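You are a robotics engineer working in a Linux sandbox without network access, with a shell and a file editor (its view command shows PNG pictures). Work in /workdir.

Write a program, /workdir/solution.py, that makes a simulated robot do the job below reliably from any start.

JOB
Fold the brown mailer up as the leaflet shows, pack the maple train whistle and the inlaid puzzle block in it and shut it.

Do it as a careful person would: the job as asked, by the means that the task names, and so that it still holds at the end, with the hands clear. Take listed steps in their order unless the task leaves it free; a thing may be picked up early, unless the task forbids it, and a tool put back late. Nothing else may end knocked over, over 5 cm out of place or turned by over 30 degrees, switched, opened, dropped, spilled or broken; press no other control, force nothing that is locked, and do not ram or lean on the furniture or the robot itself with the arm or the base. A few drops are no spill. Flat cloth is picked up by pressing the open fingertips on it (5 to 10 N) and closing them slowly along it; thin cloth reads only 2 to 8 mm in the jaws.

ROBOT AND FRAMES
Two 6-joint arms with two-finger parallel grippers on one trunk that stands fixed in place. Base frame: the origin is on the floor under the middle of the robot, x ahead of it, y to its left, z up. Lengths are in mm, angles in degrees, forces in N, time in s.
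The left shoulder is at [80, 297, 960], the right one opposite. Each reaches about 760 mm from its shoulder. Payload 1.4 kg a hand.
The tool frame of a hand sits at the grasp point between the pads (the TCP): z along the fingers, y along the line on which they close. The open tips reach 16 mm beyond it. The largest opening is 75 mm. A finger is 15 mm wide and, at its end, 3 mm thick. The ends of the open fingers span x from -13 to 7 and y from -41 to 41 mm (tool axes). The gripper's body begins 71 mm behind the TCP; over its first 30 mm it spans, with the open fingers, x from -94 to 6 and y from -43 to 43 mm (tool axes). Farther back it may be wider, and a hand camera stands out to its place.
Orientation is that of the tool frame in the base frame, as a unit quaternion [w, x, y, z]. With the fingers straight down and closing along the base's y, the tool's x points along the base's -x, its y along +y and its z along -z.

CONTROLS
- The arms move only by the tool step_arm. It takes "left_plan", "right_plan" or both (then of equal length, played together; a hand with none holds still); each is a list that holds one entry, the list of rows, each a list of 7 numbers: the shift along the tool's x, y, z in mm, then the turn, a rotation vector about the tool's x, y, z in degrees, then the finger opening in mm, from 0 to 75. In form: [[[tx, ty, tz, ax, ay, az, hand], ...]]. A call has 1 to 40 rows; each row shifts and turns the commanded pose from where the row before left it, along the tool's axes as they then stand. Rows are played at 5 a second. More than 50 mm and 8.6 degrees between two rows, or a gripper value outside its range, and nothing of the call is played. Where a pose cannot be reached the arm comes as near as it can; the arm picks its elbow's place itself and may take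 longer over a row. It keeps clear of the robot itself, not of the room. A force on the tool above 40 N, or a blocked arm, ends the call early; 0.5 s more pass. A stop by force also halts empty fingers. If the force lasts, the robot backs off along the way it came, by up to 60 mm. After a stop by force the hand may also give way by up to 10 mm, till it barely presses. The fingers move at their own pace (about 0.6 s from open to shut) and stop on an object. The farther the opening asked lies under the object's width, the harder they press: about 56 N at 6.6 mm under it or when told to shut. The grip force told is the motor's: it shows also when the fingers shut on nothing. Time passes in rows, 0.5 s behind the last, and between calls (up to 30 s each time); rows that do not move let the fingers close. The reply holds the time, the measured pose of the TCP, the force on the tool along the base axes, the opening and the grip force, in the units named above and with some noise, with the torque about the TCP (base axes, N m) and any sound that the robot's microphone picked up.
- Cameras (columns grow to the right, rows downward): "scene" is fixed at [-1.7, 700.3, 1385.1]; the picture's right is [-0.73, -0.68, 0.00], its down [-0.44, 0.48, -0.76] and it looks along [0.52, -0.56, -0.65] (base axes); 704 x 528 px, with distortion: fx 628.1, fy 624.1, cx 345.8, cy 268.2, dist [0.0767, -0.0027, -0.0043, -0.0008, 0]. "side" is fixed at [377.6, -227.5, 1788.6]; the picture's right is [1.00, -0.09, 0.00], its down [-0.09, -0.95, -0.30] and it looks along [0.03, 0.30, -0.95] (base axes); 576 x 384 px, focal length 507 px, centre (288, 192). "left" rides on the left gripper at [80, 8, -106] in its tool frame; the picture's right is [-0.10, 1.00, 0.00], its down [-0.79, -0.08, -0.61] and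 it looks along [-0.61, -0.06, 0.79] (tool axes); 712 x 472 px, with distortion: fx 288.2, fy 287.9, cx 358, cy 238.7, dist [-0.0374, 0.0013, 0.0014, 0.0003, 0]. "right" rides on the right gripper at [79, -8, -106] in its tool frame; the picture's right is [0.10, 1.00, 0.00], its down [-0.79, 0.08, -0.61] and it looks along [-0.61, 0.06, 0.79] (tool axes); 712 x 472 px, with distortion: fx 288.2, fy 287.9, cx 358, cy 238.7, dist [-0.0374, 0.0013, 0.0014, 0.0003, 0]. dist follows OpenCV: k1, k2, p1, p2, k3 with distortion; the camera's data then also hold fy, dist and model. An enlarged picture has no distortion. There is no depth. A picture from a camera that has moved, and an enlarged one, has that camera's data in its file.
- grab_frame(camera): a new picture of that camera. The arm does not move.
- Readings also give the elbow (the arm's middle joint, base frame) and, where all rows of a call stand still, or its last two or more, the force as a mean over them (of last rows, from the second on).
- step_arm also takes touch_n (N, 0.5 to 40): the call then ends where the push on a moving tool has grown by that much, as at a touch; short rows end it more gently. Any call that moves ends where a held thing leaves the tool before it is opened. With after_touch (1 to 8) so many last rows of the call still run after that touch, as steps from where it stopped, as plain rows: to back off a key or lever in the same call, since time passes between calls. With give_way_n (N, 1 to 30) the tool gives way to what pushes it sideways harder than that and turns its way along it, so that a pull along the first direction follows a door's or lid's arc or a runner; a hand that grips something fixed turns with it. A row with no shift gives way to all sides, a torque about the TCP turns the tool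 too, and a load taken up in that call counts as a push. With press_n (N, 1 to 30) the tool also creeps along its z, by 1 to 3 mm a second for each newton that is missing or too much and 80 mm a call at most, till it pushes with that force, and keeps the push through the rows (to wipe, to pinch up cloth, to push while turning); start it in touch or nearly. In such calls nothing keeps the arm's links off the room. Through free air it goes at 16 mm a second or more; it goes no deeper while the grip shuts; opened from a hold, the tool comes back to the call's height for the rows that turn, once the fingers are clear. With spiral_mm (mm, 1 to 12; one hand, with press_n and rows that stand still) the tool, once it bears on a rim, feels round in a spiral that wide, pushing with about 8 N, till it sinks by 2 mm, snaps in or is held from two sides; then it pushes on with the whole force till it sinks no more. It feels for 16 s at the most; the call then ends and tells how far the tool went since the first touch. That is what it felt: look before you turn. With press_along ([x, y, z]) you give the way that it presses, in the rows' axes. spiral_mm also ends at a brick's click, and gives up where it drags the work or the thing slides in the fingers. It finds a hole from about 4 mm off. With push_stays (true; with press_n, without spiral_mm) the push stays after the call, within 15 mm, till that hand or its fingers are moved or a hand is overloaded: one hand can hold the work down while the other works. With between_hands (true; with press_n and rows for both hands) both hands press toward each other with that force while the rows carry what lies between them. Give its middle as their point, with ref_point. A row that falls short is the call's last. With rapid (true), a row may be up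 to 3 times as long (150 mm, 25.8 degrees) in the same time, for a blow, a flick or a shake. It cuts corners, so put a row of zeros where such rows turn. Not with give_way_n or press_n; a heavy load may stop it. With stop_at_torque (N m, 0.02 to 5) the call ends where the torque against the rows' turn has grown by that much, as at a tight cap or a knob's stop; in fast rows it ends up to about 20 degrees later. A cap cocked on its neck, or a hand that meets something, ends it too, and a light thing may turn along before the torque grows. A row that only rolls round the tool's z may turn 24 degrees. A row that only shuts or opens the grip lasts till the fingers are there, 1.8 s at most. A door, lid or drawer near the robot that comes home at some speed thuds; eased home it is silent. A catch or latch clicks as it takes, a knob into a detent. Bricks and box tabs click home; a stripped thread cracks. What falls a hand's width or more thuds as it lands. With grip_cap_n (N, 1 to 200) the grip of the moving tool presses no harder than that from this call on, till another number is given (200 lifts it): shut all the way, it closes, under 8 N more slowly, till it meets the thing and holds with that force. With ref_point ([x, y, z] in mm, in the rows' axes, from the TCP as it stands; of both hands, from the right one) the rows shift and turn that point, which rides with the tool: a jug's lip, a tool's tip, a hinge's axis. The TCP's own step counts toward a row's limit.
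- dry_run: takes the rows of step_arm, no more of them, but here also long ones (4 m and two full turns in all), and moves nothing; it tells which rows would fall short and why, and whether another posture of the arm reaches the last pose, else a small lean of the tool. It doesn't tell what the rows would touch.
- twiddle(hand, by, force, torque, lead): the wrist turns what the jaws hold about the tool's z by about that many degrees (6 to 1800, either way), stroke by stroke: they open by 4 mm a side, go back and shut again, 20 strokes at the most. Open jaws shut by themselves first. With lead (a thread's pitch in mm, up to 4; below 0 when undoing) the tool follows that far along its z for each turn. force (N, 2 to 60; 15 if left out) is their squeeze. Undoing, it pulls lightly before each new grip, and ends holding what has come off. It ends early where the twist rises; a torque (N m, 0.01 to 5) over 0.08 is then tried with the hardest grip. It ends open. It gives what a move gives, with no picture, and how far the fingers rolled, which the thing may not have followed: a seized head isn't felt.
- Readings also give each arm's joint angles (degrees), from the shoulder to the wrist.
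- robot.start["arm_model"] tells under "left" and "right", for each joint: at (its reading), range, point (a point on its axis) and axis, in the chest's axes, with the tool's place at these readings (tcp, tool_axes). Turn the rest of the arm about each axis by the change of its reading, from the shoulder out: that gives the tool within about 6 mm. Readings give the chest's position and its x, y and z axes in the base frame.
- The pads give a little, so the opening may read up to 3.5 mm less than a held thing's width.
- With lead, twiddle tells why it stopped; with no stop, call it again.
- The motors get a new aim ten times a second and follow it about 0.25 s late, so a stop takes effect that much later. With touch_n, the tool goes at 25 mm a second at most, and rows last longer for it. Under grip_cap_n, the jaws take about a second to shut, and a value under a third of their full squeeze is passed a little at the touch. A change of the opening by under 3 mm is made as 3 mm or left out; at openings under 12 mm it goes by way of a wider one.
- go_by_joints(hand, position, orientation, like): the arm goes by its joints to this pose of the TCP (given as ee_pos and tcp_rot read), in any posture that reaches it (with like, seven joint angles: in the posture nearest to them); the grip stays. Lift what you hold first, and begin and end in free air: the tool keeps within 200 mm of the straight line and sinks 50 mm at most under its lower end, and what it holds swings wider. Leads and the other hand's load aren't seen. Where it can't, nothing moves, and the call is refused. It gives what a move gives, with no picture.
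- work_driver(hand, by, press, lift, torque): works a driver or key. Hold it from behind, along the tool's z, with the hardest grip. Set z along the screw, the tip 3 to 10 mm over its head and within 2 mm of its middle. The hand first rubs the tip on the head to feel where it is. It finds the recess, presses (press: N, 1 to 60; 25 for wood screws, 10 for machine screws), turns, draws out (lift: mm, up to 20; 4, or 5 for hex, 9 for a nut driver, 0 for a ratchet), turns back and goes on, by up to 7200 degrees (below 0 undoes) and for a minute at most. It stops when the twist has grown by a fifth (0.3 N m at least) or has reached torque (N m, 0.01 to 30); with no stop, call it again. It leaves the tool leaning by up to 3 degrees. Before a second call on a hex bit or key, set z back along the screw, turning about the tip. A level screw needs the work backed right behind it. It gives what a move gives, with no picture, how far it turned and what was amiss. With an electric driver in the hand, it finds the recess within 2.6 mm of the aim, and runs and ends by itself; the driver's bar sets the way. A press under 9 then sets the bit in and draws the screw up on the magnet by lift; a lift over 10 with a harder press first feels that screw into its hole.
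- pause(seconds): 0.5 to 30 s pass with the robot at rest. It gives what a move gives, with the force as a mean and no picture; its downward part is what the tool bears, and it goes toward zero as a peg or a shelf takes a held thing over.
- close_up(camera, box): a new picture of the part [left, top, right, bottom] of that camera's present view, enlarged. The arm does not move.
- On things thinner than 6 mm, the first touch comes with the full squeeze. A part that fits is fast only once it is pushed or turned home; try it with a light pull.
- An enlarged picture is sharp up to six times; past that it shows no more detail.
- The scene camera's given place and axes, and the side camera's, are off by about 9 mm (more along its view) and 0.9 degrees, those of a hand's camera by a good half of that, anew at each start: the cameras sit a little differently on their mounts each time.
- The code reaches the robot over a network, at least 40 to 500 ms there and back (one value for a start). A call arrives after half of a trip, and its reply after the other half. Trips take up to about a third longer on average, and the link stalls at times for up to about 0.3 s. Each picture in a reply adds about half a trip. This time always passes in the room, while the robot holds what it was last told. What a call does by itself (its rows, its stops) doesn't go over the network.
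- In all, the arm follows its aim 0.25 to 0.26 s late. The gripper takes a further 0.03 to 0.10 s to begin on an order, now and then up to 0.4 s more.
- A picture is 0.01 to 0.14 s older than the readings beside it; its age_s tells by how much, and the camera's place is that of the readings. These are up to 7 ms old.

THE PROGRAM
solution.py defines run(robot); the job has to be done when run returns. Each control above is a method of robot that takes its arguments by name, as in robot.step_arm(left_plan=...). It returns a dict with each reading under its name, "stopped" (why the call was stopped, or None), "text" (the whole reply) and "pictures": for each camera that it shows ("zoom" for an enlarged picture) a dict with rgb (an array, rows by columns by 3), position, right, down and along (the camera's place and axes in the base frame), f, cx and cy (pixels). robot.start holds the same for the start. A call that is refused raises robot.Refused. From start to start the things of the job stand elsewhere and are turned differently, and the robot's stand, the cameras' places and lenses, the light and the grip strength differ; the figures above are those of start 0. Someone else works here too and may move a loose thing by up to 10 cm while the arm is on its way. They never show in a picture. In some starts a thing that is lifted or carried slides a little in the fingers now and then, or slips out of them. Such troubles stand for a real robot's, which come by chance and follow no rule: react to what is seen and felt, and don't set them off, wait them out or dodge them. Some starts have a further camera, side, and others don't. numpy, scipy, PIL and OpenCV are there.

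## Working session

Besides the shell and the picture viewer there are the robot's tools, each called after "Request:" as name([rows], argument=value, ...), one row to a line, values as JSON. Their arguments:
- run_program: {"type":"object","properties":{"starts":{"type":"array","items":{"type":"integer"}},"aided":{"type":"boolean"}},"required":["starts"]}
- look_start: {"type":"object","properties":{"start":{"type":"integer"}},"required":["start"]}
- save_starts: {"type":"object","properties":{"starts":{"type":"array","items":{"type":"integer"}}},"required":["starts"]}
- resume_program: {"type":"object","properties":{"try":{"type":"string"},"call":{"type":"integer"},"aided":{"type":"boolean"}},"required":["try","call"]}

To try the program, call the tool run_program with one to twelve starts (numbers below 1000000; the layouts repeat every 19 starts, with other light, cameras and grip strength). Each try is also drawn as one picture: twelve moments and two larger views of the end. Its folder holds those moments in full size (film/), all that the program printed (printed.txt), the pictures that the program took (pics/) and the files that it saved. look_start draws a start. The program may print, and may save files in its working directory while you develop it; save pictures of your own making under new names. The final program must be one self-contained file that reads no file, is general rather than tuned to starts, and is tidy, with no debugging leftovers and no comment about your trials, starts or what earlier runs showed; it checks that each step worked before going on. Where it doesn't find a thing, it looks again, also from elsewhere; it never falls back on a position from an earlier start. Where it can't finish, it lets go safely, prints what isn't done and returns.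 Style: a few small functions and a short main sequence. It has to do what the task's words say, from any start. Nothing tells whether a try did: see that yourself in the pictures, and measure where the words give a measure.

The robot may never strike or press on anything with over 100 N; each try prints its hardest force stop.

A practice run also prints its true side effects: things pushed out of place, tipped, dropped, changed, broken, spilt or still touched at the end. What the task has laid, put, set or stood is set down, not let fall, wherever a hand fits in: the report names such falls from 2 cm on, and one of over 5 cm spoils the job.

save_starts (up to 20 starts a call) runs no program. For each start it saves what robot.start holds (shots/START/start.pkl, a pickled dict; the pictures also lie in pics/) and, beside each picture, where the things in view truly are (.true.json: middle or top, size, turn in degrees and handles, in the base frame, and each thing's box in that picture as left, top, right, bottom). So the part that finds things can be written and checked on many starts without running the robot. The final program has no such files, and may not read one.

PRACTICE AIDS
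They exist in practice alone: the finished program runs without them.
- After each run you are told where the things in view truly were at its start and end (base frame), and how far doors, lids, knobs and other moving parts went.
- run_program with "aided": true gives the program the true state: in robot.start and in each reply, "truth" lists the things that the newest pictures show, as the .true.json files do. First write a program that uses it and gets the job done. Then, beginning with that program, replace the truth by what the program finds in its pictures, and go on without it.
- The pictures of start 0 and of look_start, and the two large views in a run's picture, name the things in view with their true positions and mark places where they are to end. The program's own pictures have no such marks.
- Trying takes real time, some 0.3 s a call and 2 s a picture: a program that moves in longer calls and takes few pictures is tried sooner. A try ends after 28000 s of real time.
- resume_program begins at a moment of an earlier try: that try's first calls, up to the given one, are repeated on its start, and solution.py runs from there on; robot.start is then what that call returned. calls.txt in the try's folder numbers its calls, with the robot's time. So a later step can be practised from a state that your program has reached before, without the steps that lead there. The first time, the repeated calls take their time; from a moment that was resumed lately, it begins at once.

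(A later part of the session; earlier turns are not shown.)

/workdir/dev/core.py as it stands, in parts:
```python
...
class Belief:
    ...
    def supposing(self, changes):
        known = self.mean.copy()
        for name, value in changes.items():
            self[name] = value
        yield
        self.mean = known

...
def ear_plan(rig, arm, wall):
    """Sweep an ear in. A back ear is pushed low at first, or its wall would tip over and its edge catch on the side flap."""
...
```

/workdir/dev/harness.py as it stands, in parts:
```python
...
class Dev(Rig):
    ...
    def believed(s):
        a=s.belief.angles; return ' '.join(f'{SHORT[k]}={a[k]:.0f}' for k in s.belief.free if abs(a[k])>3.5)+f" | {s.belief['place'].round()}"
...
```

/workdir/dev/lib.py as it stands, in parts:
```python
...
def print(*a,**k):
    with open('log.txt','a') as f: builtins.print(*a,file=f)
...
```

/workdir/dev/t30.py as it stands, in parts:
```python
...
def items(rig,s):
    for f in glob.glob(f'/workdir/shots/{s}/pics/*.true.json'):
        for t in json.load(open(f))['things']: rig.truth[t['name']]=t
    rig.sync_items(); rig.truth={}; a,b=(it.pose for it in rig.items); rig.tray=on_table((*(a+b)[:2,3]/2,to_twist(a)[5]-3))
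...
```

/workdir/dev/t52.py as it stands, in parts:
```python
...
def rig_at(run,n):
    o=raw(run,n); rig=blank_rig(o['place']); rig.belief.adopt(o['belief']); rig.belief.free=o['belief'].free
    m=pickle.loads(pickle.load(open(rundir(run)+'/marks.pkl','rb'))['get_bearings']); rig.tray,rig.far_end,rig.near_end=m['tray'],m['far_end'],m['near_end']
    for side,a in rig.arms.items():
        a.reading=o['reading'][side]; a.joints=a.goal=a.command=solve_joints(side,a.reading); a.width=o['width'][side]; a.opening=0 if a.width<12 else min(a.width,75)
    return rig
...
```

```bash
cd /workdir; cat src/g_walls.py src/h_sides.py
```

```text
# ---------------------------------------------------------------- lifting flat panels, moving the blank, raising walls

OUTWARD = {"front": -1, "back": 1}
EAR_LENGTH = 55.3


def ear_of(wall, side):
    return f"{HAND[side]} {wall} ear"


def pry_plan(rig, arm, name, along, width):
    """With one fingertip in a flat panel's crease and one at its edge, the hand leans over and takes the edge along."""
    panel = PANELS[name]
    crease = panel_pose(panel.parent, rig.belief.angles) @ pose(panel.hinge * (1, 1, 0) + along * X,
                                                                axes_from(Z, np.cross(panel.axis, Z)))
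    flat = [other for other in PANELS if panel_pose(other, rig.belief.angles)[2, 2] > 0.94]
    heading, pitch = grid((90, -90), range(45, 130, 5))

    def stage(lean, height, opening, push=0):
        rotation = turn(Y, lean) @ aim(heading, pitch)
        ways = touch((10, 0, height), rotation, opening, np.sign(rotation[:, 0, 1]), (0, 0, -push)).within(crease)
        return Stage(ways, {}, ("table", name, *flat), ((pitch - 90) / 40) ** 2, np.arange(len(pitch)))

    span = width + 10
    return plan(rig, arm, [stage(-3.5, 15, 75), stage(-3.5, 3, 75, 17), stage(-3.5, 3, span, 17), stage(-1.5, 3, span, 18),
                           stage(12, 3, width, 18), stage(52, 3, width - 3, 12), stage(52, 15, 75), stage(20, 60, 75)])


def pry(rig, found):
    arm, (_, down, closed, levelled, begun, leaning, loose, clear) = found.arm, approach(rig, found)
    log("pry", arm.name, np.round(found.spares), round(found.cost, 1))
    rig.move({arm: [replace(down, push=(0, 0, 0)), down]}, pace=6, rest=2)
    shutting = [closed] * 2 + [closed.toward(levelled, share) for share in np.linspace(0, 1, 10)]
    rig.move({arm: [replace(way, opening=0) for way in shutting]}, grip_cap_n=6)
    rig.st("caught", arm)
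    leans = [levelled.toward(begun, 0.4), levelled.toward(begun, 0.7), begun, leaning]
    rig.move({arm: [replace(way, opening=0) for way in leans]}, pace=12)
    rig.st("leant", arm)
    rig.move({arm: [replace(leaning, opening=75, push=(0, 0, -3)), loose, clear]}, grip_cap_n=200)


def ear_stages(rig, wall, side, folds, places=None):
    """Stages that pinch an ear's corner and then carry its wall through some angles, the ear bending as suits the arm."""
    ear, angles = ear_of(wall, side), rig.belief.angles
    slant, flip, bend = grid(range(30, 111, 10), (1, -1), range(-40, 81, 5))
    corner = np.column_stack([OUTWARD[wall] * (59 + np.interp(slant, (0, 45, 90), (48, 40, 27))),
                              side * (95 + np.interp(slant, (0, 45, 90), (20, 35, 47))), np.full(len(slant), BOARD / 2)])
    fingers = -between(OUTWARD[wall] * X, side * Y, slant)
    grasps, families = pose(corner, axes_from(fingers, flip[:, None] * np.cross(Z, fingers))), slant * flip
    now, first = panel_pose(ear, angles) @ grasps, panel_pose(ear, {wall: folds[0], ear: bend}) @ grasps
    around = pose(apply(now, -7 * Z) - apply(first, -7 * Z)) @ first
    lower_tip = apply(around, FINGERTIP)[:, 2] - 17 * abs(around[:, 2, 1])
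    around = pose(np.clip(7 - lower_tip, 0, 9)[:, None] * around[:, :3, 1] * np.sign(around[:, 2:3, 1])) @ around
    askew = 0.004 * ((bend - angles[ear]) ** 2 + (folds[0] - angles[wall]) ** 2)
    stages = [Stage(Way(pose(-35 * now[:, :3, 2]) @ around, 32), {}, (ear,), askew, families),
              Stage(Way(around, 32), {}, (ear,), askew, families)]
    for fold, place in zip(folds, places or [None] * len(folds)):
        least, most = np.interp(fold, (0, 90, 145), (-10, -25, -40)), np.interp(fold, (90, 120, 145), (80, 10, -10))
        stages.append(Stage(Way(panel_pose(ear, {wall: fold, ear: bend}) @ grasps, 0), {wall: fold}, (ear,),
                            1e3 * ((bend < least) | (bend > most)), families, place))
    return stages


def clear_place(rig, x, y, heading):
    """The place nearest to a wanted one where the mailer is on the table and off the leaflet and the tray."""
    points = mailer_points(on_table((0, 0, heading)), rig.belief.angles)
    x = max(x, rig.near_end - 20 - points[SAMPLE_PANEL == 0, 0].min())
    x = min(x, (rig.far_end + 0.3 * (points[:, 2] - TABLE) - points[:, 0]).min())
    while rig.tray.distance(points + (x, y, 0)).min() < 22:
        y += 5
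    return vec(x, y, heading)


def is_at(rig, place):
    return (abs(rig.belief["place"] - place) < (14, 18, 6)).all()


def is_lifted(rig, wall):
    return rig.belief[wall] + rig.belief[ear_of(wall, LEFT)] > 18


def lift_ear(rig, wall):
    ear = ear_of(wall, LEFT)
    pry(rig, min((pry_plan(rig, arm, ear, OUTWARD[wall] * 83, EAR_LENGTH) for arm in rig.arms.values()),
                 key=lambda each: each.cost))
    rig.belief.expect({ear: 24})


def drag(rig, target):
    """Slide the mailer toward a place: by its lid if that stands, else by a left ear, which has to be lifted first."""
    stops = [rig.belief["place"]] + [clear_place(rig, *stop) for stop in np.linspace(rig.belief["place"], target, 7)[1:]]
    places, choices = list(map(on_table, stops)), []
    if rig.belief["back"] > 60:
        choices = [(clamp_plan(rig, arm, places[1:], limit=20), None) for arm in rig.arms.values()]
    else:
        for wall in OUTWARD:
            with rig.belief.supposing({} if is_lifted(rig, wall) else {ear_of(wall, LEFT): 24}):
                stages = ear_stages(rig, wall, LEFT, [rig.belief[wall]] * len(places), places)
                choices.append((plan(rig, rig.left, stages, limit=30), wall))
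    found, wall = min(choices, key=lambda choice: choice[0].cost - 10 * len(choice[0].ways) + 18 * (choice[1] == "front"))
    if len(found.ways) < 4:
        raise Astray
    if wall and not is_lifted(rig, wall):
        return lift_ear(rig, wall)
    pinch(rig, found)
    rig.move({found.arm: list(map(Way.within, found.ways[2:], places))}, pace=12, rest=3)
    rig.belief.reset("place", stops[len(found.ways) - 3], (8, 8, 4))
    rig.st("dragged", found.arm)
    let_go(rig, found.arm, back=45 if wall else 85)
    rig.belief.expect({ear_of(wall, LEFT): 25} if wall else {})


def move_to(rig, x, y, heading):
    target = clear_place(rig, x, y, heading)
    insist(rig, "the mailer does not move to where it can be worked on", lambda: is_at(rig, target), drag, target)


def fold_by_ear(rig, wall):
    """Fold a wall by its left ear as far as the arm gets, and hold it there for the crease to set."""
    now, choices = rig.belief[wall], []
    for head_start in (0, 15, 30) if now > 12 else (0,):
        folds = np.r_[now + head_start:146:14, 153]
        found = plan(rig, rig.left, ear_stages(rig, wall, LEFT, folds), limit=25 if now < 12 and wall == "back" else 32)
        choices.append((found, folds[:max(len(found.ways) - 2, 0)]))
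    found, folds = min(choices, key=lambda choice: choice[0].cost - choice[1].max(initial=0))
    if len(folds) < 2:
        raise Astray
    arm, ways, rest = found.arm, pinch(rig, found), springs_back_to(folds[-1])
    rig.move({arm: [replace(way, push=(0, 0, -3)) for way in ways[1:]]}, pace=12)
    rig.st(f"fold {folds[-1]:.0f}", arm)
    rig.call("pause", seconds=25)
    rig.move({arm: [replace(way, push=(0, 0, -1.5)) for way, fold in zip(ways, folds) if fold > rest + 22][::-1] or ways[-1:]},
             pace=12)
    let_go(rig, arm, ways[abs(folds - rest - 8).argmin()])
    rig.belief.expect({wall: rest + 5, **{ear_of(wall, side): 10 for side in HAND}})


def folding_place(rig, wall):
    """Where the left hand can follow a wall's ear all the way round; the leaflet may leave little room for the lid."""
    if wall == "front":
        return clear_place(rig, 422, 175, -19)
    x = clear_place(rig, np.clip(rig.far_end - 295, 320, 365), 230, 14)[0]
    return clear_place(rig, x, np.clip(rig.belief["place"][1], 200, 260), np.interp(x, (305, 340, 390), (5, 18, 27)))


def raise_wall(rig, wall):
    """The next step toward having a wall stand: get the mailer in place, lift the wall's left ear, or fold."""
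    place = folding_place(rig, wall)
    if not is_at(rig, place):
        drag(rig, place)
    elif not is_lifted(rig, wall):
        lift_ear(rig, wall)
    else:
        fold_by_ear(rig, wall)


def raise_walls(rig):
    insist(rig, "the back wall does not stand", lambda: rig.belief["back"] > 82, raise_wall, "back", tries=24)
    rig.mark("back")
    insist(rig, "the front wall does not stand", lambda: rig.belief["front"] > 66, raise_wall, "front", tries=20)
# ---------------------------------------------------------------- ears and side walls

WORKING_PLACE = {LEFT: (400, 195, 0), RIGHT: (368, 180, 20)}      # where each hand gets at its side of the mailer
PACKING_PLACE = (380, 65, -30)
# Points on the edges of the shut fingers.
STYLUS = np.array([(x, y * np.interp(z, (-60, -13, 0, 16), (26, 7, 4.5, 2.3)), z) for z in range(16, -70, -4)
                   for x in np.linspace(np.interp(z, (-52, -40, 16), (-90, -58, -4)), 8, 4) for y in (-1, 1)])


def hold_plan(rig, arm):
    """Pinch the front wall from above, near the arm's own end and leaning away from the other."""
    lean, flip, along = grid(range(-10, 56, 5), (1, -1), (40, 50, 60))
    grasps = grasps_at(-105, arm.side * along, -between(-X, arm.side * Y, lean), flip)
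    body = apply(panel_pose("front", {"front": 90}) @ grasps, BODY_BALLS[:, :3])
    crowding = np.exp(-(arm.side * body[..., 1] - BODY_BALLS[:, 3]).min(1) / 25)
    return plan(rig, arm, grip_stages(rig, "front", grasps, [{"front": 87}], crowding))


def take_hold(rig, arm):
    if rig.other(arm).holds:
        let_go(rig, rig.other(arm))
        park(rig, rig.other(arm))
        raise Astray
    held, = pinch(rig, hold_plan(rig, arm))
    rig.move({arm: [replace(held, push=(0, 0, -4))]})
    rig.belief.expect({"front": 87}, 4)


def hold(rig, arm):
    insist(rig, "the front wall cannot be held", lambda: arm.holds, take_hold, arm)


def set_ear(rig, arm, wall):
    """Pinch a folded ear from above and bring it, and its wall, square."""
    ear = ear_of(wall, arm.side)
    slant, flip = grid(range(0, 61, 5), (1, -1))
    grasps = grasps_at(OUTWARD[wall] * 99, arm.side * 130, -between(OUTWARD[wall] * X, arm.side * Y, slant), flip)
    stages = grip_stages(rig, ear, grasps, [{}, {wall: 92, ear: 90}, {wall: 86, ear: 90}])
    _, beyond, square = pinch(rig, plan(rig, arm, stages))
    rig.move({arm: [beyond]}, pace=6, rest=8)
    rig.st("beyond", arm)
    rig.move({arm: [square]}, pace=3)
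    let_go(rig, arm)
    rig.belief.expect({wall: 84, ear: 90}, 4)


def stylus_stage(name, angles, spot, outward, tilts, slants, back, push=0, strictness=0):
    """The shut fingers' tip on the underside of a panel, at a spot of the flat blank.

    The hand is tilted off the panel's face, and slanted from a direction along it toward the panel's far edge.
    The stricter, the less the fingers may touch the panel farther along that direction than their tip."""
    tilt, slant, roll = grid(tilts, slants, range(-180, 180, 15))
    fingers = -between(between(outward, np.cross(Z, PANELS[name].axis), slant), -Z, tilt)
    rotation = axes_from(fingers, Z) @ turn(Z, roll)
    points = vec(*spot, 0) + (STYLUS - FINGERTIP) @ rotation.swapaxes(1, 2)
    heights = np.where(outside_by(name, points) < 0, points[..., 2], 0)
    proud = heights.max(1, keepdims=True)
    beyond = np.where(heights > proud - 1.5, (points - vec(*spot, 0)) @ outward, 0).max(1)
    ways = touch(vec(*spot, 0) - proud * Z - back * fingers, rotation, push=push * Z)
    return Stage(ways.within(panel_pose(name, angles)), angles, (name,), (proud[:, 0] / 10) ** 2 + strictness * (beyond / 10) ** 2)


def ear_plan(rig, arm, wall):
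    """Sweep an ear in. A back ear is pushed low at first, or its wall would tip over and its edge catch on the side flap."""
    ear, angles = ear_of(wall, arm.side), rig.belief.angles

    def stage(bend, push=2, back=0):
        low = np.clip((90 - bend) / 50, 0, 1) * (wall == "back" and push > 0)
        return stylus_stage(ear, {**angles, ear: bend}, (OUTWARD[wall] * (87 - 10 * low), arm.side * 135), OUTWARD[wall] * X,
                            (-30, -15, 0, 15, 30, 45), (-20, 0, 20, 35, 50, 65), back, push, low)

    start = angles[ear] - 18
    return plan(rig, arm, [stage(start, 0, 55), stage(start, 0), *map(stage, np.linspace(start + 20, 150, 8)),
                           stage(75, 0), stage(70, 0, 55)])


def clear_wing(rig, arm):
    """Bend the lid's wing back if it stands out over the mailer's side."""
    wing = f"{arm.name} wing"
    insist(rig, f"the lid's {wing} is in the way", lambda: rig.belief[wing] < 8 + 2 * max(88 - rig.belief["back"], 0),
           bend, arm, wing, -25)


def fold_ear(rig, arm, wall):
    hold(rig, rig.other(arm))
    clear_wing(rig, arm)
    found = ear_plan(rig, arm, wall)
    log("ear", np.round(found.spares), found.cost)
    _, *ways, loose, clear = approach(rig, found)
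    rig.move({arm: ways}, pace=10)
    rig.call("pause", seconds=20)
    rig.st("swept", arm)
    rig.move({arm: [*ways[-2:-4:-1], loose, clear]}, pace=15)
    rig.belief.expect({ear_of(wall, arm.side): 86})


def fold_ears(rig):
    move_to(rig, *WORKING_PLACE[LEFT])
    for arm in (rig.right, rig.left):
        for wall in OUTWARD:
            ear = ear_of(wall, arm.side)
            insist(rig, f"the {ear} does not stay in", lambda: rig.belief[ear] > 72, fold_ear, arm, wall)


SPRUNG, STANDING = 25, 80          # a side flap that is higher than this has been lifted before, or is rolled down


def flap_of(side):
    return [f"{HAND[side]} {part}" for part in ("outer", "inner", "rim")]


def side_plan(rig, arm):
    """The shut fingers lift a side flap and bend it over; opening, they then roll it down round the ears and squeeze it.

    A flap that is bent over already is taken between the open fingers at once."""
    side, (pitch, along) = arm.side, grid(range(45, 91, 5), range(-35, 11, 5))
    outer, inner = (rig.belief[name] for name in flap_of(side)[:2])

    def stage(y, z, lean, opening, folds, press=0):
        tips = np.column_stack([along, 0 * along + side * y, 0 * along + z])
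        ways = touch(tips, turn(X, -side * lean) @ aim(0, pitch), opening, -side, (0, 0, -press))
        touching = ("table", "floor", *flap_of(side), ear_of("front", side), ear_of("back", side))
        return Stage(ways, dict(zip(flap_of(side), folds)), touching, (along / 40) ** 2 + ((pitch - 90) / 80) ** 2)

    def lifting(rise, radius, lean, opening=0):
        tip = vec(98, 0) + radius * vec(*cos_sin(rise)) - (opening + 2) * (opening > 0) * vec(*cos_sin(-lean))
        return stage(*tip, lean, opening, (max(rise, outer), inner))

    def rolling(dip, squeeze=0):
        y, z = vec(92, 63) - np.interp(dip, (-10, 66), (42, 59)) * vec(*cos_sin(dip))
        lean = np.interp(dip, (0, 60), (25, 0))
        return stage(y, z, lean, (102 - squeeze - y) / cos_sin(lean)[0], (90, 45 + dip / 2), 2 * (dip > -20))

    if outer > STANDING:
        stages = [stage(74, z, 0, 38, (90, 90)) for z in (85, 16)]
    elif outer > SPRUNG and inner > 35:
        rises = outer - 12, outer - 12, *np.linspace(outer - 10, 95, 7)
        stages = [*map(lifting, rises, (110, 75, *[48] * 7), (50, 50, *np.linspace(50, 27, 7)), [62] * 9),
                  *(rolling(dip, 6) for dip in (-10, 15, 35, 52, 66))]
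    else:
        low = max(outer - 20, 6.5)
        stages = [*map(lifting, (low + 4, low - 1, low, *np.linspace(low + 18, 85, 4)), (160, 140, 110, *[104] * 4),
                       (50, 50, 50, 50, 43, 35, 28)), *map(rolling, (-60, -35, -10, 15, 35, 52, 66))]
    return plan(rig, arm, [*stages, stage(94, 16, 0, 0, (90, 90))])


def slide(rig, holder, target):
    """Take the mailer to a place with the hand that holds its front wall."""
    held = holder.way.within(inverse(rig.belief.place))
    stops = np.linspace(rig.belief["place"], target, 5)[1:]
    rig.move({holder: [replace(held.within(on_table(stop)), push=(0, 0, -1)) for stop in stops]}, pace=6)
    rig.move({holder: [held.within(on_table(target))]}, rest=3)
    rig.belief.reset("place", target, (8, 8, 4))
    survey(rig)


def make_way(rig, arm):
    """Have the other hand hold the mailer in a good place, with the lid's wing and the back ear out of a side flap's way."""
    hold(rig, rig.other(arm))
    target = clear_place(rig, *WORKING_PLACE[arm.side])
    if not is_at(rig, target):
        slide(rig, rig.other(arm), target)
    clear_wing(rig, arm)
    askew = rig.belief["back"] < 83 or abs(rig.belief[ear_of("back", arm.side)] - 90) > 5
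    if askew and rig.belief[f"{arm.name} outer"] <= SPRUNG:
        set_ear(rig, arm, "back")


def roll_side(rig, arm, ways):
    """Roll a side flap up and over; if it lies flat, the other hand tips the mailer for the fingers to get under it."""
    side, holder = arm.side, rig.other(arm)
    held, pivot = holder.way, rig.belief.place @ pose((0, -side * (100 if rig.belief[f"{holder.name} outer"] > 60 else 150), 0))
    if rig.belief[f"{arm.name} outer"] <= SPRUNG:
        tipped = held.within(pivot @ pose(rotation=turn(X, side * 9.5)) @ inverse(pivot))
        rig.move({holder: [replace(tipped, push=(0, 0, 0))]}, pace=4)
    rig.move({arm: ways[1:3]}, pace=10)
    rig.st("under", arm)
    rig.move({arm: [ways[3]], holder: [held]}, pace=6)
    rig.move({arm: ways[4:]}, pace=10)
    rig.st("over", arm)


def latch(rig, arm, shut, clicks):
    """Squeeze a rolled-down wall and bear on it ever more off-centre, which drives the inner wall's tabs into their slots."""
    along = apply(shut.tool, FINGERTIP)[0]

    def way(opening, lean=0, press=0, lever=0):
        tip, rotation = vec(along, arm.side * 94.5, 25), turn(X, arm.side * lean) @ shut.tool[:3, :3]
        return replace(touch(tip, rotation, opening, 0, (0, 0, -press)).within(rig.belief.place),
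                       at=FINGERTIP - lever * arm.side * Y @ rotation)

    rig.move({arm: [way(18)]}, pace=4, rest=2)
    rig.settle(arm, within=3)
    rig.move({arm: [way(0)]}, rest=4)
    rig.st("regrip", arm)
    if rig.other(arm).holds:
        let_go(rig, rig.other(arm))
        park(rig, rig.other(arm))
    for lean, press, lever in zip(range(0, 13, 2), (9, 14, 17, 19, 20, 20, 20), (20, 65, 95, 115, 130, 145, 155)):
        if not rig.move({arm: [way(0, lean, press, lever)]}, pace=1, rest=3, again=0) or rig.clicks >= clicks:
            break
        rig.st(f"lean {lean}", arm)
    rig.st(f"lean {lean}", arm)
    rig.move({arm: [way(0, lean / 2, 6, 50)]}, pace=2)


def fold_side(rig, arm, clicks):
    standing = rig.belief[f"{arm.name} outer"] > STANDING
    if not standing:
        make_way(rig, arm)
    found = side_plan(rig, arm)
    log("side", np.round(found.spares), found.cost)
    ways = approach(rig, found)
    if not standing:
        roll_side(rig, arm, ways[:10])
    rig.move({arm: ways[1 if standing else 10:]}, pace=6, rest=4)
    rig.st("shut", arm, rig.other(arm))
    rig.mark(f"squeezed {arm.name}")
    rig.belief.expect({**dict.fromkeys(flap_of(arm.side)[:2], 90), "front": 88, "back": 88}, 7)
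    if 5 < arm.width < 16:
        latch(rig, arm, found.ways[-1], clicks)
    let_go(rig, arm, back=80)


def rim_plan(rig, arm):
    heading, pitch, tilt = grid((90, -90), (80, 85, 90, 95, 100), range(0, 21, 5))
    rotation = turn(Y, -tilt) @ aim(heading, pitch)

    def stage(height, press):
        ways = touch(vec(0, arm.side * 93.5, height) + 3 * rotation[:, :, 0], rotation, 50, 0, (0, 0, -press))
        touching = (*flap_of(arm.side), *(ear_of(wall, arm.side) for wall in OUTWARD))
        return Stage(ways, {}, touching, ((pitch - 90) / 10) ** 2 + (tilt / 5) ** 2, np.arange(len(tilt)))

    return plan(rig, arm, [stage(85, 0), stage(64, 0), *(stage(63, press) for press in (5, 10, 15, 21, 12, 0)), stage(90, 0)])


def press_rim(rig, arm):
    """Press on a side wall's rim with both fingertips, which drives its tabs all the way home."""
    _, *ways = approach(rig, rim_plan(rig, arm))
    for way in ways:
        rig.move({arm: [way]}, pace=6, rest=3)
        rig.st("rim", arm)
        if apply(arm.tool, FINGERTIP)[2] < TABLE + 52:
            rig.move({arm: ways[-1:]}, pace=6)
            raise Astray
    rig.seated.add(arm.side)


def fold_sides(rig):
    for arm in (rig.left, rig.right):
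        clicks = rig.clicks + 2                  # each of a wall's two tabs clicks as it drops into its slot
        insist(rig, f"the {arm.name} side wall has not clicked home", lambda: rig.clicks >= clicks, fold_side, arm, clicks, tries=6)
        rig.belief.fix({f"{arm.name} {part}": 90 for part in ("outer", "inner", "front ear", "back ear")})
        rig.mark(f"side {arm.name}")
    rig.belief.fix({"front": 90, "back": 90})
    move_to(rig, *PACKING_PLACE)
    rig.mark("turned")
    for arm in rig.arms.values():
        insist(rig, f"the {arm.name} side wall is not pressed home", lambda: arm.side in rig.seated, press_rim, arm)
```

```bash
cd /workdir; cat src/i_pack.py src/j_lid.py src/m_main.py
```

```text
# ---------------------------------------------------------------- packing

def pack_plan(rig, arm, item):
    """Take an item across its width and lay it along a wall of the mailer, leaning away from that wall."""
    lying, width = inverse(rig.belief.place) @ item.pose, item.size[1]

    def stage(centre, heading, leans, favoured, up, opening, touching):
        pitch, flip, lean, tip = grid(range(60, 121, 10), (0, 180), leans, (-10, -5, 0, 5, 10))
        grasps = touch((0, 0, 2.5 - item.size[2] / 2), aim(0, pitch)).tool @ pose(3 * X)
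        rise = up + width / 2 * abs(cos_sin(lean)[1]) + (opening < width + 10) * item.size[0] / 2 * abs(cos_sin(tip)[1])
        tools = pose(centre + np.outer(rise, Z), turn(Z, heading) @ turn(X, lean) @ turn(Y, tip) @ turn(Z, flip)) @ grasps
        costs = ((lean - favoured) / 6) ** 2 + ((pitch - 90) / 30) ** 2 + (tip / 7) ** 2 + 1e3 * (opening > width + 10) * abs(tip)
        costs += np.exp(np.minimum(-ease(arm, Way(pose(60 * (up == 0) * Z) @ rig.belief.place @ tools, opening)), 10))
        return Stage(Way(tools, opening, (0, 0, -1.5 * (up == 0))), {}, touching, costs, pitch)

    heading, away = to_twist(lying)[5], -np.sign(item.spot)
    taking = [stage(lying[:3, 3], heading, range(-15, 16, 3), 0, up, width + 22, ("tray", "table")) for up in (55, 0)]
    laying = [stage(vec(item.spot, arm.side * (60 - item.size[0] / 2), BOARD + item.size[2] / 2), 90, away * np.arange(2, 26, 2),
                    away * 11, up, width + 5, ("table", "floor")) for up in (80, 0)]
    return plan(rig, arm, taking + laying)


def pick_up(rig, arm, item, above, around):
    """Grip an item as it is seen to lie from just above it, and lift it; gives the waypoint at which it was taken."""
    lying = item.pose
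    travel(rig, arm, above)
    rig.settle(arm)
    if not rig.spot(rig.picture(arm.name), item, lying[:3, 3], 30):
        raise Astray
    change = to_twist(inverse(lying) @ item.pose)
    change[5] = wrapped(change[5], 180)
    log("item", change, item.score)
    if np.linalg.norm(change) > 30:
        raise Astray
    around = around.within(lying @ from_twist(change) @ inverse(lying))
    rig.move({arm: [around.shifted(28 * Z)]}, pace=10)
    rig.settle(arm)
    rig.move({arm: [around]}, pace=6, rest=2)
    rig.st("around", arm)
    if apply(arm.tool, FINGERTIP)[2] < apply(around.tool, FINGERTIP)[2] + 9:
        rig.move({arm: [replace(around, opening=0)]}, rest=5, grip_cap_n=200)
    rig.st("grip", arm)
    if abs(arm.width - item.size[1] + 1) > 4:
        rig.move({arm: [around, around.shifted(55 * Z)]}, pace=10)
        raise Astray
    rig.move({arm: [replace(around.shifted(30 * Z), opening=0)]}, pace=10)
    spots = np.column_stack(grid(np.linspace(-0.5, 0.5, 6), (-0.5, 0.5), [0])) * (item.size - 16)
    arm.load = np.column_stack([apply(inverse(around.tool) @ item.pose, spots), np.full(len(spots), 17)])
    return around


def set_down(rig, arm, laid):
    """Lower the held item till it rests, and draw the opened fingers off it."""
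    above = replace(laid.shifted(55 * Z), opening=0)
    if np.linalg.norm(above.tool[:3, 3] - arm.tool[:3, 3]) > 70:
        travel(rig, arm, above)
    arm.load = arm.load[:0]
    if not arm.holds:
        let_go(rig, arm, back=0)
        raise Astray
    rig.move({arm: [above, replace(laid.shifted(10 * Z), opening=0), replace(laid, opening=0)]}, pace=8, rest=3)
    rig.st("laid", arm)
    rig.move({arm: [replace(laid, push=(0, 0, 0))]}, rest=4)
    rig.move({arm: [laid.shifted(-25 * laid.tool[:3, 2]), laid.shifted(80 * Z)]}, pace=8)


def pack(rig, item):
    """Put an item into the mailer; if the mailer turns out to have moved, put the item back."""
    bed = apply(rig.belief.place, item.spot * X)
    find(rig, item, *[each.pose[:3, 3] for each in (item, rig.tray) if each.pose is not None], bed)
    if is_packed(rig, item):
        return
    found = min((pack_plan(rig, arm, item) for arm in rig.arms.values()), key=lambda each: each.cost)
    log("pack", found.arm.name, np.round(found.spares), found.cost)
    if found.cost > 300:
        raise Unfinished(f"the {item.name} is out of reach")
    arm, (above, around, over, laid) = found.arm, found.ways
    park(rig, rig.other(arm))
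    taken = pick_up(rig, arm, item, above.within(rig.belief.place), around.within(rig.belief.place))
    try:
        approach(rig, replace(found, ways=[replace(over, opening=0)]))
    except Unfinished:
        set_down(rig, arm, taken)
        raise
    set_down(rig, arm, laid.within(rig.belief.place))
    rig.spot(rig.picture(arm.name), item, bed, 50)
    rig.belief.expect()


def is_packed(rig, item):
    return item.pose is not None and (abs(apply(inverse(rig.belief.place), item.pose[:3, 3])[:2]) < (48, 70)).all()


def pack_items(rig):
    move_to(rig, *PACKING_PLACE)
    for item in rig.items:
        insist(rig, f"the {item.name} is not in the mailer", lambda: is_packed(rig, item), pack, item)
# ---------------------------------------------------------------- the lid

BENT = 35               # a flap that stands at more than this has been folded
CAGE = 39.0             # the opening at which the fingertips keep the tuck folded while they ride on its corner
TUCKED = 116.0          # here the tuck meets the wings; folded no farther, it springs back against the front wall


def crease_frame(name, angles):
    """A frame on a panel's crease that rides with its parent: x toward the unfolded panel, z the way that it folds."""
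    panel = PANELS[name]
    return panel_pose(panel.parent, angles) @ pose(panel.hinge, axes_from(Z, np.cross(Z, panel.axis)))


def rolling_stages(rig, name, tilt, flip, along, radius, moment, farthest):
    """One fingertip bends a flap of the lid on over, while the other comes round behind the lid."""
    fingers = -between(X, Y, tilt)
    rotation, crease = axes_from(fingers, flip[:, None] * np.cross(Z, fingers)), crease_frame(name, rig.belief.angles)
    start = rig.belief[name]

    def stage(fold, back=0, press=0):
        outward = between(-Z, X, fold)
        tips = radius * between(X, Z, fold) + 2 * outward + np.outer(along, Y) - back * fingers
        opening = radius * cos_sin(max(fold, 90))[1] + np.interp(fold, (90, 150, 175), (18, 6, -2))
        ways = touch(tips, rotation, opening, flip, -press * outward).within(crease)
        touching = (name, "lid") if fold > 100 else (name,)
        return Stage(ways, {name: np.clip(fold, start, 175)}, touching, (tilt / 60) ** 2, np.arange(len(tilt)))

    folds = np.linspace(start, farthest, 8)
    presses = moment / radius * np.minimum(0.25 + 0.4 * np.arange(8), 1) * (folds < 150)
    return [stage(start - 25, 25), stage(start - 25), *map(stage, folds, 0 * folds, presses)]


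def roll(rig, arm, ways):
    """Go through the waypoints that roll a flap over, with the other hand braced against them."""
    holder = rig.other(arm)
    held = holder.way
    for way in ways:
        braced = replace(held, push=-way.push, at=apply(inverse(held.tool) @ way.tool, FINGERTIP))
        rig.move({arm: [way], holder: [braced]}, pace=10)
    rig.st("roll", arm, holder)


def flatten_plan(rig, arm):
    tilt, flip, along = grid(range(-40, 41, 10), (1, -1), -arm.side * vec(178, 190))
    return plan(rig, arm, rolling_stages(rig, f"{arm.name} wing", tilt, flip, along, 32, 110, 176))


def flatten(rig, arm):
    """Fold a wing flat onto the lid and keep both squeezed."""
    found = flatten_plan(rig, arm)
    log("flatten", np.round(found.spares), found.cost)
    roll(rig, arm, approach(rig, found)[1:])
    rig.call("pause", seconds=25)
    rig.belief.expect({f"{arm.name} wing": 172}, 3)


def unroll(rig, arm):
    """Open the fingers that squeeze a wing, so that it springs back clear of them."""
    held = Way(arm.tool, 0)
    inward = np.sign(held.tool[:3, 1] @ (rig.belief.place @ panel_pose("lid", rig.belief.angles))[:3, 2]) * held.tool[:3, 1]
    for opening, shift in ((25, 3), (50, 14), (75, 26)):
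        rig.move({arm: [replace(held.shifted(shift * inward), opening=opening)]}, pace=6, rest=2)
    rig.move({arm: [arm.way.shifted(-back * held.tool[:3, 2]) for back in (35, 70)]}, pace=8)
    rig.belief.expect({f"{arm.name} wing": 104})
    rig.st("unrolled", arm)


def release(rig, arm):
    """Let go of the mailer, whether the fingers squeeze a wing onto the lid or pinch a single panel."""
    if arm.width > 4:
        unroll(rig, arm)
    else:
        let_go(rig, arm, back=85)


def back_up(rig, arm):
    """Set the shut fingers behind the back wall, so that the mailer cannot slide away from the other hand."""
    def stage(back):
        return stylus_stage("back", rig.belief.angles, (104, arm.side * 15), arm.side * Y, (10, 20, 30, 40), (25, 35, 45, 55), back)

    found = plan(rig, arm, [stage(50), stage(0)])
    log("back up", np.round(found.spares), found.cost)
    near, there = (way.within(rig.belief.place) for way in found.ways)
    travel(rig, arm, near)
    rig.settle(arm)
    rig.move({arm: [there]}, pace=8)
    return near


def close_plan(rig, arm):
    """The fingers roll the tuck over and ride on its corner with the lid, till it is inside the front wall."""
    tilt, flip, along = grid(range(-30, 31, 10), (1, -1), (-25, 0, 25))

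    def stage(lid, lag, opening, tip, finger, press, prop=0, up=0):
        fingers = -between(X, Y, tilt) @ turn(Y, lag).T
        rotation = axes_from(fingers, flip[:, None] * np.cross(turn(Y, lag) @ Z, fingers))
        angles = {**rig.belief.angles, "lid": lid, "tuck": 100}
        ways = touch(tip + np.outer(along, Y), rotation, opening, finger * flip, (-prop, 0, press))
        ways = ways.within(pose(up * Z) @ crease_frame("tuck", angles))
        return Stage(ways, angles, ("tuck", "lid"), (along / 40) ** 2, np.arange(len(tilt)))

    def riding(lid, lag):
        radius = ((CAGE + 2) * cos_sin(lag)[0] - 2.9) / cos_sin(TUCKED)[1]
        return stage(lid, lag, CAGE, radius * between(X, Z, TUCKED) + 2 * between(-Z, X, TUCKED), 1, 2, np.interp(lid, (0, 40), (7.5, 9.5)))

    lids, on_lid = np.linspace(rig.belief["lid"], 72, 8), vec(-36, 0, -1.5)
    return plan(rig, arm, [*rolling_stages(rig, "tuck", tilt, flip, along, 34, 200, TUCKED),
                           *map(riding, lids, np.interp(lids, (0, 30, 72), (0, 22, 42))),
                           stage(74, 66, 50, on_lid, -1, 2), stage(80, 80, 50, on_lid, -1, 3),
                           stage(90, 90, 50, on_lid, -1, 12), stage(90, 90, 50, on_lid, -1, 0, up=60)])


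def close_lid(rig, arm):
    rig.mark("close")
    found, holder = close_plan(rig, arm), rig.other(arm)
    log("close", np.round(found.spares), found.cost)
    ways = approach(rig, found)
    roll(rig, arm, ways[1:10])
    rig.move({arm: [ways[10]], holder: [replace(holder.way, push=(0, 0, 0))]}, pace=8, rest=3)
    rig.st("vee", arm, holder)
    if rig.crease("tuck", TUCKED) < 95:
        let_go(rig, arm, back=70)
        raise Astray
    unroll(rig, holder)
    away = back_up(rig, holder)
    behind = holder.way
    for way in ways[11:]:
        rig.move({arm: [way], holder: [replace(behind, push=way.push * (-0.6, -0.6, 0))]}, pace=8, rest=2)
        rig.st("close", arm, holder)
    rig.move({holder: [away]}, pace=15)
    rig.belief.expect({"lid": 90, "tuck": 90})


def steadied(rig, arm, step, *arguments):
    """The next move toward a step of one hand's, for which the other hand has to hold the lid."""
    holder = rig.other(arm)
    if not holder.holds and rig.belief[f"{holder.name} wing"] < BENT:
        pinch(rig, clamp_plan(rig, holder))
    elif not holder.holds:
        flatten(rig, holder)
    elif arm.holds:
        release(rig, arm)
    else:
        step(rig, arm, *arguments)


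def bend_flaps(rig):
    move_to(rig, 383, 65, 0)
    rig.mark("placed")
    for arm, name, farthest in ((rig.left, "left wing", 120), (rig.right, "right wing", 120), (rig.right, "tuck", 82)):
        insist(rig, f"the lid's {name} does not stay bent", lambda: rig.belief[name] > BENT, steadied, arm, bend, name, farthest, tries=7)


def shut_lid(rig):
    insist(rig, "the lid is not shut", lambda: rig.belief["lid"] > 84, steadied, rig.left, close_lid, tries=6)
# ---------------------------------------------------------------- the job

STEPS = {"find the blank": get_bearings, "raise the back and front walls": raise_walls, "fold the ears in": fold_ears,
         "roll the side walls over": fold_sides, "pack the whistle and the block": pack_items,
         "bend the lid's wings and tuck": bend_flaps, "shut the lid": shut_lid}


def clear_hands(rig):
    for arm in rig.arms.values():
        if arm.holds:
            release(rig, arm)
    for arm in rig.arms.values():
        with suppress(Unfinished):
            park(rig, arm)


def run(robot):
    rig, to_do = Rig(robot), list(STEPS)
    try:
        while to_do:
            STEPS[to_do[0]](rig)
            rig.mark(STEPS[to_do[0]].__name__)
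            to_do.pop(0)
        print("The mailer is folded, packed and shut.")
    except Unfinished as failure:
        print(f"Stopped, because {failure}. Not done: {', '.join(to_do)}.")
    clear_hands(rig)
```

```bash
cd /workdir; ls runs | tail -20; cat runs/074*/log.txt | cut -c1-220 | head -60; cat dev/t52.py; cat dev/t74.py; cat dev/t27.py
```

```text
068_start1914
068_start1915
069_start1912
070_start1901
070_start1902
070_start1903
070_start1906
070_start1907
070_start1908
070_start1910
070_start1913
070_start1916
070_start1917
070_start1918
071_start1919
071_start1924
071_start1931
072_start1931
073_start1924
074_start1924
[253] glance 87/134 [ 0.4 -1.1  0.1] 
pinch right [ 28.  23.  17.  17.  17.  17.  17.  17. -21.] 1187.7
[257] shut r[  78.2 -111.7  127.2] F[ 0 -1  1] w2/55 F=87 B=80 Lb=-3 Rf=94 Rb=-13 | [410. 193.   1.] z741 t0
!! reach 258 (-16, 5, 'right', [60.0, 75.0, 14.0, 72.0, 143.0, 69.0])
[258] bend r[ 58.8 -71.4 134. ] F[-1  2 13] w2/55 l[-61.2  53.7  33.2] F[-1  1  3] w2/55 F=87 B=72 lid=18 Lb=-3 Rf=94 Rb=-13 RW=112 | [410. 193.   1.] z741 t0
[262] away r[  23.4 -103.3  156.6] F[2 3 0] w32/0 F=86 B=76 lid=6 Lb=-3 Rf=94 Rb=-13 RW=66 | [411. 193.   1.] z741 t0
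[267] t=1007 seen 0.80 F=88 B=77 lid=4 Lf=-4 Lb=-6 Rf=95 Rb=-14 RW=65 | [409. 195.   0.] 
--- fold_ear right back
--- bend right right wing -25
[269] glance 145/183 [-0.6  0.2 -0.5] 
pinch right [ 54.  23.  17.  17.  17.  17.  17.  15. -21.] 1186.5
[274] shut r[ 61.1 -98.9 127.6] F[-1 -1  1] w2/55 F=86 B=76 lid=6 Lb=-3 Rf=94 Rb=-13 RW=65 | [411. 193.   1.] z741 t0
!! reach 275 (-16, 5, 'right', [29.0, 79.0, 14.0, 84.0, 26.0, -87.0])
[275] bend r[ 66.2 -99.4 141.2] F[-11   2  19] w3/55 l[-63.7  51.2  33.6] F[ 0 -1  5] w3/55 F=86 B=144 lid=-73 Lb=-12 Rf=94 Rb=-16 RW=-27 | [406. 184.  -3.] z742 t0
   >> 276 stopped (right hand): the force on the tool passed its limit at 40 N (the readings are from after the stop); the commanded pose is now the measured one
[279] away r[ 116.6 -142.2  214.6] F[ 2  2 -1] w32/0 F=82 B=71 lid=-28 Lb=-4 Rf=94 Rb=-13 RW=6 | [419. 189.  -1.] z745 t2
[284] t=1064 seen 0.76 F=88 B=47 lid=4 tuck=-17 Lf=-4 Lb=-5 LW=9 Rf=95 Rb=-14 RW=10 | [410. 193.  -2.] ?B=47/71 ?lid=4/-28 ?tuck=-17/0 ?LW=9/0
ear [-21. -25.  -7.   4.  13.  24.  26.  12.   4.  -3.  13.  16.] 5320.580689831966
   >> 285 right hand out of reach, approached as far as the arm can: row 25 (row 25: joint 6 at its end (1 is at the shoulder); short by 19.0 mm and 3.0 degrees)
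[286] !! ASTRAY glance 33.0 342.0 ?B=47/71 ?lid=4/-28 ?tuck=-17/0 ?LW=9/0
   >> 287 right hand out of reach, approached as far as the arm can: row 1 (row 1: joint 6 at its end (1 is at the shoulder); short by 17.0 mm and 5.0 degrees)
resync right [-0.2  1.2 -0.8  1.2 -0.4 -0.4]
REFUSED 289 row 4 steps farther than a row can; nothing moved
resync right [ 0.2 -0.4  0.6 -0.4  0.2  0. ]
[295] t=1106 seen 0.63 F=86 B=48 lid=4 tuck=-17 Lf=-4 LW=9 Rf=95 Rb=-15 RW=10 | [410. 191.  -2.] ?B=48/71 ?lid=4/-28 ?tuck=-17/0 ?LW=9/0
--- fold_ear right back
ear [-19. -24.  -7.   6.  15.  25.  29.  17.  17.  -0.   7.  12.] 3438.063362390503
[297] !! ASTRAY glance -122.0 215.0 ?B=48/71 ?lid=4/-28 ?tuck=-17/0 ?LW=9/0
[302] t=1138 seen 0.63 F=86 B=49 lid=4 tuck=-17 Lf=-4 LW=9 Rf=96 Rb=-15 RW=9 | [409. 190.  -2.] ?B=49/71 ?lid=4/-28 ?tuck=-17/0 ?LW=9/0
--- fold_ear right back
ear [-18. -24.  -7.   6.  15.  25.  29.  17.  17.   3.   7.  12.] 3486.0703833146267
[304] glance 88/199 [-4.5 -5.7  0.1] !! off [3.8 4.5 0.7] ?B=49/71 ?lid=4/-28 ?tuck=-17/0 ?LW=10/0
!! reach 305 (-12, 0, 'right', [20.0, 89.0, 21.0, 71.0, 40.0, 129.0])
!! reach 311 (-16, 0, 'right', [23.0, 100.0, 14.0, 30.0, 18.0, 14.0])
[313] swept r[ 96.7 -79.2  85.9] F[-3 -6  0] w0/0 F=85 B=68 lid=-32 Lb=-4 Rf=93 Rb=-12 RW=97 | [415. 196.   1.] z742 t0
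[319] t=1219 seen 0.63 F=87 B=52 lid=4 tuck=-19 Lf=-4 LW=11 Rf=95 Rb=8 RW=51 | [411. 195.  -1.] ?B=52/77 ?lid=4/-32 ?tuck=-19/0 ?LW=11/0 ?Rb=8/-11
--- fold_ear right back
ear [15.  1. 12. 20. 23. 17. 13. 16. 13.  5. 22. 26.] 12.937832480659191
[321] !! ASTRAY glance -12.0 65.0 ?B=52/77 ?lid=4/-32 ?tuck=-19/0 ?LW=11/0 ?Rb=8/-11
[326] t=1251 seen 0.67 F=87 B=52 tuck=-20 Lf=-4 LW=11 Rf=95 Rb=8 RW=50 | [410. 194.  -2.] ?B=52/77 ?lid=3/-32 ?tuck=-20/0 ?LW=11/0 ?Rb=8/-11
UNFINISHED the right back ear does not stay in F=85 B=77 lid=-32 Lb=-3 Rf=93 Rb=-11 RW=51 | [412. 190.  -1.] z742 t1
[328] away l[-64.2  98.5 110.7] F[ 0 -1 -1] w32/0 F=82 B=77 lid=-32 Lb=-3 Rf=93 Rb=-11 RW=51 | [412. 190.  -1.] z741 t0
from obs import *
def rig_at(run,n):
    o=raw(run,n); rig=blank_rig(o['place']); rig.belief.adopt(o['belief']); rig.belief.free=o['belief'].free
    m=pickle.loads(pickle.load(open(rundir(run)+'/marks.pkl','rb'))['get_bearings']); rig.tray,rig.far_end,rig.near_end=m['tray'],m['far_end'],m['near_end']
    for side,a in rig.arms.items():
        a.reading=o['reading'][side]; a.joints=a.goal=a.command=solve_joints(side,a.reading); a.width=o['width'][side]; a.opening=0 if a.width<12 else min(a.width,75)
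    return rig
def why(rig,arm,found,stages):
    for w,s,p in zip(found.ways,stages,found.spares):
        pl=rig.belief.place if s.place is None else s.place
        r=Room(rig,arm,pl,s.angles,s.touching); w=w.within(pl); r.spare(w); k=min(r.last,key=r.last.get)
        print(round(p),k,round(r.last[k]),'ease',round(ease(arm,w)),arm.joints_for(w.tool).round())
if __name__=='__main__':
    rig=rig_at('064_start51',90); now=rig.belief['back']; folds=np.r_[now:146:14,153]
    st=ear_stages(rig,'back',LEFT,folds); f=plan(rig,rig.left,st,limit=25); why(rig,rig.left,f,st); print(rig.far_end,rig.near_end,rig.belief['place'],rig.left.joints)
from t52 import *
import re
def cases():
    for d in sorted(glob.glob('/workdir/runs/07[01]*')):
        L=open(d+'/log.txt').read().split('\n'); seen=set()
        for i,l in enumerate(L):
            m=re.match(r'--- fold_ear (\w+) back',l)
            if m and m[1] not in seen:
                seen.add(m[1]); n=next(int(re.match(r'\[(\d+)',x)[1]) for x in L[i:] if 'glance' in x and L[L.index(x)-1].startswith('ear'))
                yield os.path.basename(d),n,LEFT if m[1]=='left' else RIGHT
if __name__=='__main__':
  for run,n,side in cases():
    rig=rig_at(run,n); arm=rig.arms[side]; f=ear_plan(rig,arm,'back')
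    ang={SHORT[k]:v for k,v in rig.belief.angles.items()}; k='RW' if side<0 else 'LW'
    g=[min(model.box_gaps(a.toward(b,s).tool,0,{**ang,'B':B},np.eye(4),None,25).get(k,(25,))[0] for a,b in list(zip(f.ways,f.ways[1:]))[1:5] for s in (0,.33,.67)) for B in (ang['B'],92)]
    print(run[-4:],arm.name[0],np.round(f.spares).astype(int),round(f.cost,1),'wing',g,*[apply(w.tool,FINGERTIP).round().astype(int) for w in f.ways[2:4]],(f.ways[2].tool[:3,2]*10).round().astype(int),(f.ways[4].tool[:3,2]*10).round().astype(int))
"""dry run of the whole job on a layout"""
from plan import *
import json,core,time
def dry(s):
    rig=blank_rig(LAY[s]); T={}
    for f in glob.glob(f'/workdir/shots/{s}/pics/*.true.json'):
        for t in json.load(open(f))['things']: rig.truth[t['name']]=t
    rig.sync_items(); rig.truth={}; a,b=(it.pose for it in rig.items); rig.tray.pose=on_table((*(a+b)[:2,3]/2,to_twist(a)[5]+87))@pose(11*Z); core.get_bearings=lambda rig:None
    xs=apply(rig.belief.place,SAMPLE_POINT)[:,0]; rig.near_end,rig.far_end=xs.min(),xs.max()+5
    os.makedirs(f'/tmp/dry/{s}',exist_ok=True); os.chdir(f'/tmp/dry/{s}'); open('log.txt','w'); t=time.time()
    try: (raise_walls if os.environ.get('W') else steps)(rig)
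    except Unfinished as e: log('UNFINISHED',e)
    print(s,round(time.time()-t),'s',rig.n,'calls',flush=True)
for s in sys.argv[1:]: dry(int(s))
```

```bash
cd /workdir/dev; cat > t75.py <<'EOF'
from t52 import *
import re,collections
rig=rig_at('074_start1924',269)
print(rig.believed())
for B in (70,77,84):
  for W in (0,30,50,65,90):
    with rig.belief.supposing({'back':B,'right wing':W}):
        f=ear_plan(rig,rig.right,'back'); print(B,W,np.round(f.spares).astype(int),round(f.cost))
costs=collections.defaultdict(list)
for d in sorted(glob.glob('/workdir/runs/06[89]*')+glob.glob('/workdir/runs/07[0-2]*')):
    step=''
    for l in open(d+'/log.txt'):
        if l.startswith('---'): step=l.split()[1]
        m=re.match(r'(pinch|pry|ear|side|pack|flatten|back up|close)\b.*\] ([\d.]+)$',l.strip())
        if m: costs[m[1],step].append(float(m[2]))
for k,v in costs.items(): print(k,len(v),np.round(np.sort(v)[-6:]))
EOF
python3 t75.py
```

```text
Traceback (most recent call last):
  File "/workdir/dev/t75.py", line 3, in <module>
    rig=rig_at('074_start1924',269)
  File "/workdir/dev/t52.py", line 4, in rig_at
    m=pickle.loads(pickle.load(open(rundir(run)+'/marks.pkl','rb'))['get_bearings']); rig.tray,rig.far_end,rig.near_end=m['tray'],m['far_end'],m['near_end']
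                               ~~~~^^^^^^^^^^^^^^^^^^^^^^^^^^^^^^^
FileNotFoundError: [Errno 2] No such file or directory: '/workdir/runs/074_start1924/marks.pkl'
```

```bash
cd /workdir/dev; cp ../runs/071_start1924/marks.pkl ../runs/074_start1924/marks.pkl; python3 t75.py
```

```text
F=88 B=77 lid=4 Lf=-4 Lb=-6 Rf=95 Rb=-14 RW=65 | [409. 195.   0.]
70 0 [ 6  2  2 13 18 25 27 17  8  4 13 19] 11
70 30 [ 6  2  5 12 18 15  9 13  7 11 13 46] 12
70 50 [ 6  2  5 12 18 17 10  7 11  8 11 46] 13
70 65 [ 6  2  5 12 18 26  9  7  5  7  5 47] 14
70 90 [ 6  2  2 13 18 26 28 22  5 -3 16 26] 13
77 0 [24 18  7 13 17 21 27 17  8  5 14 20] 10
77 30 [24 18  7  8 12 19  9  6  7 11 13 33] 12
77 50 [24 18  7  8 12 19 10  7  7  7 11 37] 12
77 65 [24 18  7  8 12 19 18  5  3  6  0 33] 14
77 90 [24 18  7  8  7 22 28 22  5 -3 17 26] 12
84 0 [18 12  8  9 13 10 22 14  5  6 16 21] 9
84 30 [18 12  8  9 13 10 22 14  5 -2 10 13] 11
84 50 [18 12  8  9 15 20 17  1  1  6  2 27] 14
84 65 [18 12  8 12  8 20 23  3 -1  6  0 27] 15
84 90 [18 12  8  9 15 19 25 19 10 -3 18 26] 11Traceback (most recent call last):
  File "/workdir/dev/t75.py", line 12, in <module>
    for l in open(d+'/log.txt'):
             ~~~~^^^^^^^^^^^^^^
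FileNotFoundError: [Errno 2] No such file or directory: '/workdir/runs/072_start1931/log.txt'
```

```bash
cd /workdir/dev; sed -i "s/runs\/07\[0-2\]/runs\/07[01]/; /^for B in/,/f=ear_plan/d" t75.py; python3 t75.py
```

```text
F=88 B=77 lid=4 Lf=-4 Lb=-6 Rf=95 Rb=-14 RW=65 | [409. 195.   0.]
('pry', 'raise_wall') 68 [ 6.  6.  6.  8.  8. 10.]
('pinch', 'raise_wall') 131 [22. 23. 23. 23. 25. 30.]
('pinch', 'drag') 70 [1. 1. 1. 1. 1. 1.]
('pinch', 'take_hold') 68 [1. 1. 1. 1. 1. 1.]
('ear', 'take_hold') 43 [6. 6. 6. 6. 6. 6.]
('ear', 'fold_ear') 58 [12. 12. 12. 13. 13. 19.]
('pinch', 'fold_side') 22 [2. 3. 3. 3. 3. 3.]
('side', 'fold_side') 22 [2. 2. 2. 2. 2. 3.]
('side', 'take_hold') 23 [3. 3. 3. 3. 4. 4.]
('pack', 'pack') 42 [21. 22. 24. 26. 29. 34.]
('pinch', 'steadied') 80 [5. 5. 5. 6. 6. 7.]
('flatten', 'steadied') 40 [4. 4. 4. 5. 5. 5.]
('close', 'steadied') 21 [ 8.  8.  9. 13. 13. 17.]
('back up', 'steadied') 20 [ 1.  1.  2.  2. 11. 30.]
('pinch', '') 4 [0. 0. 0. 1.]
```

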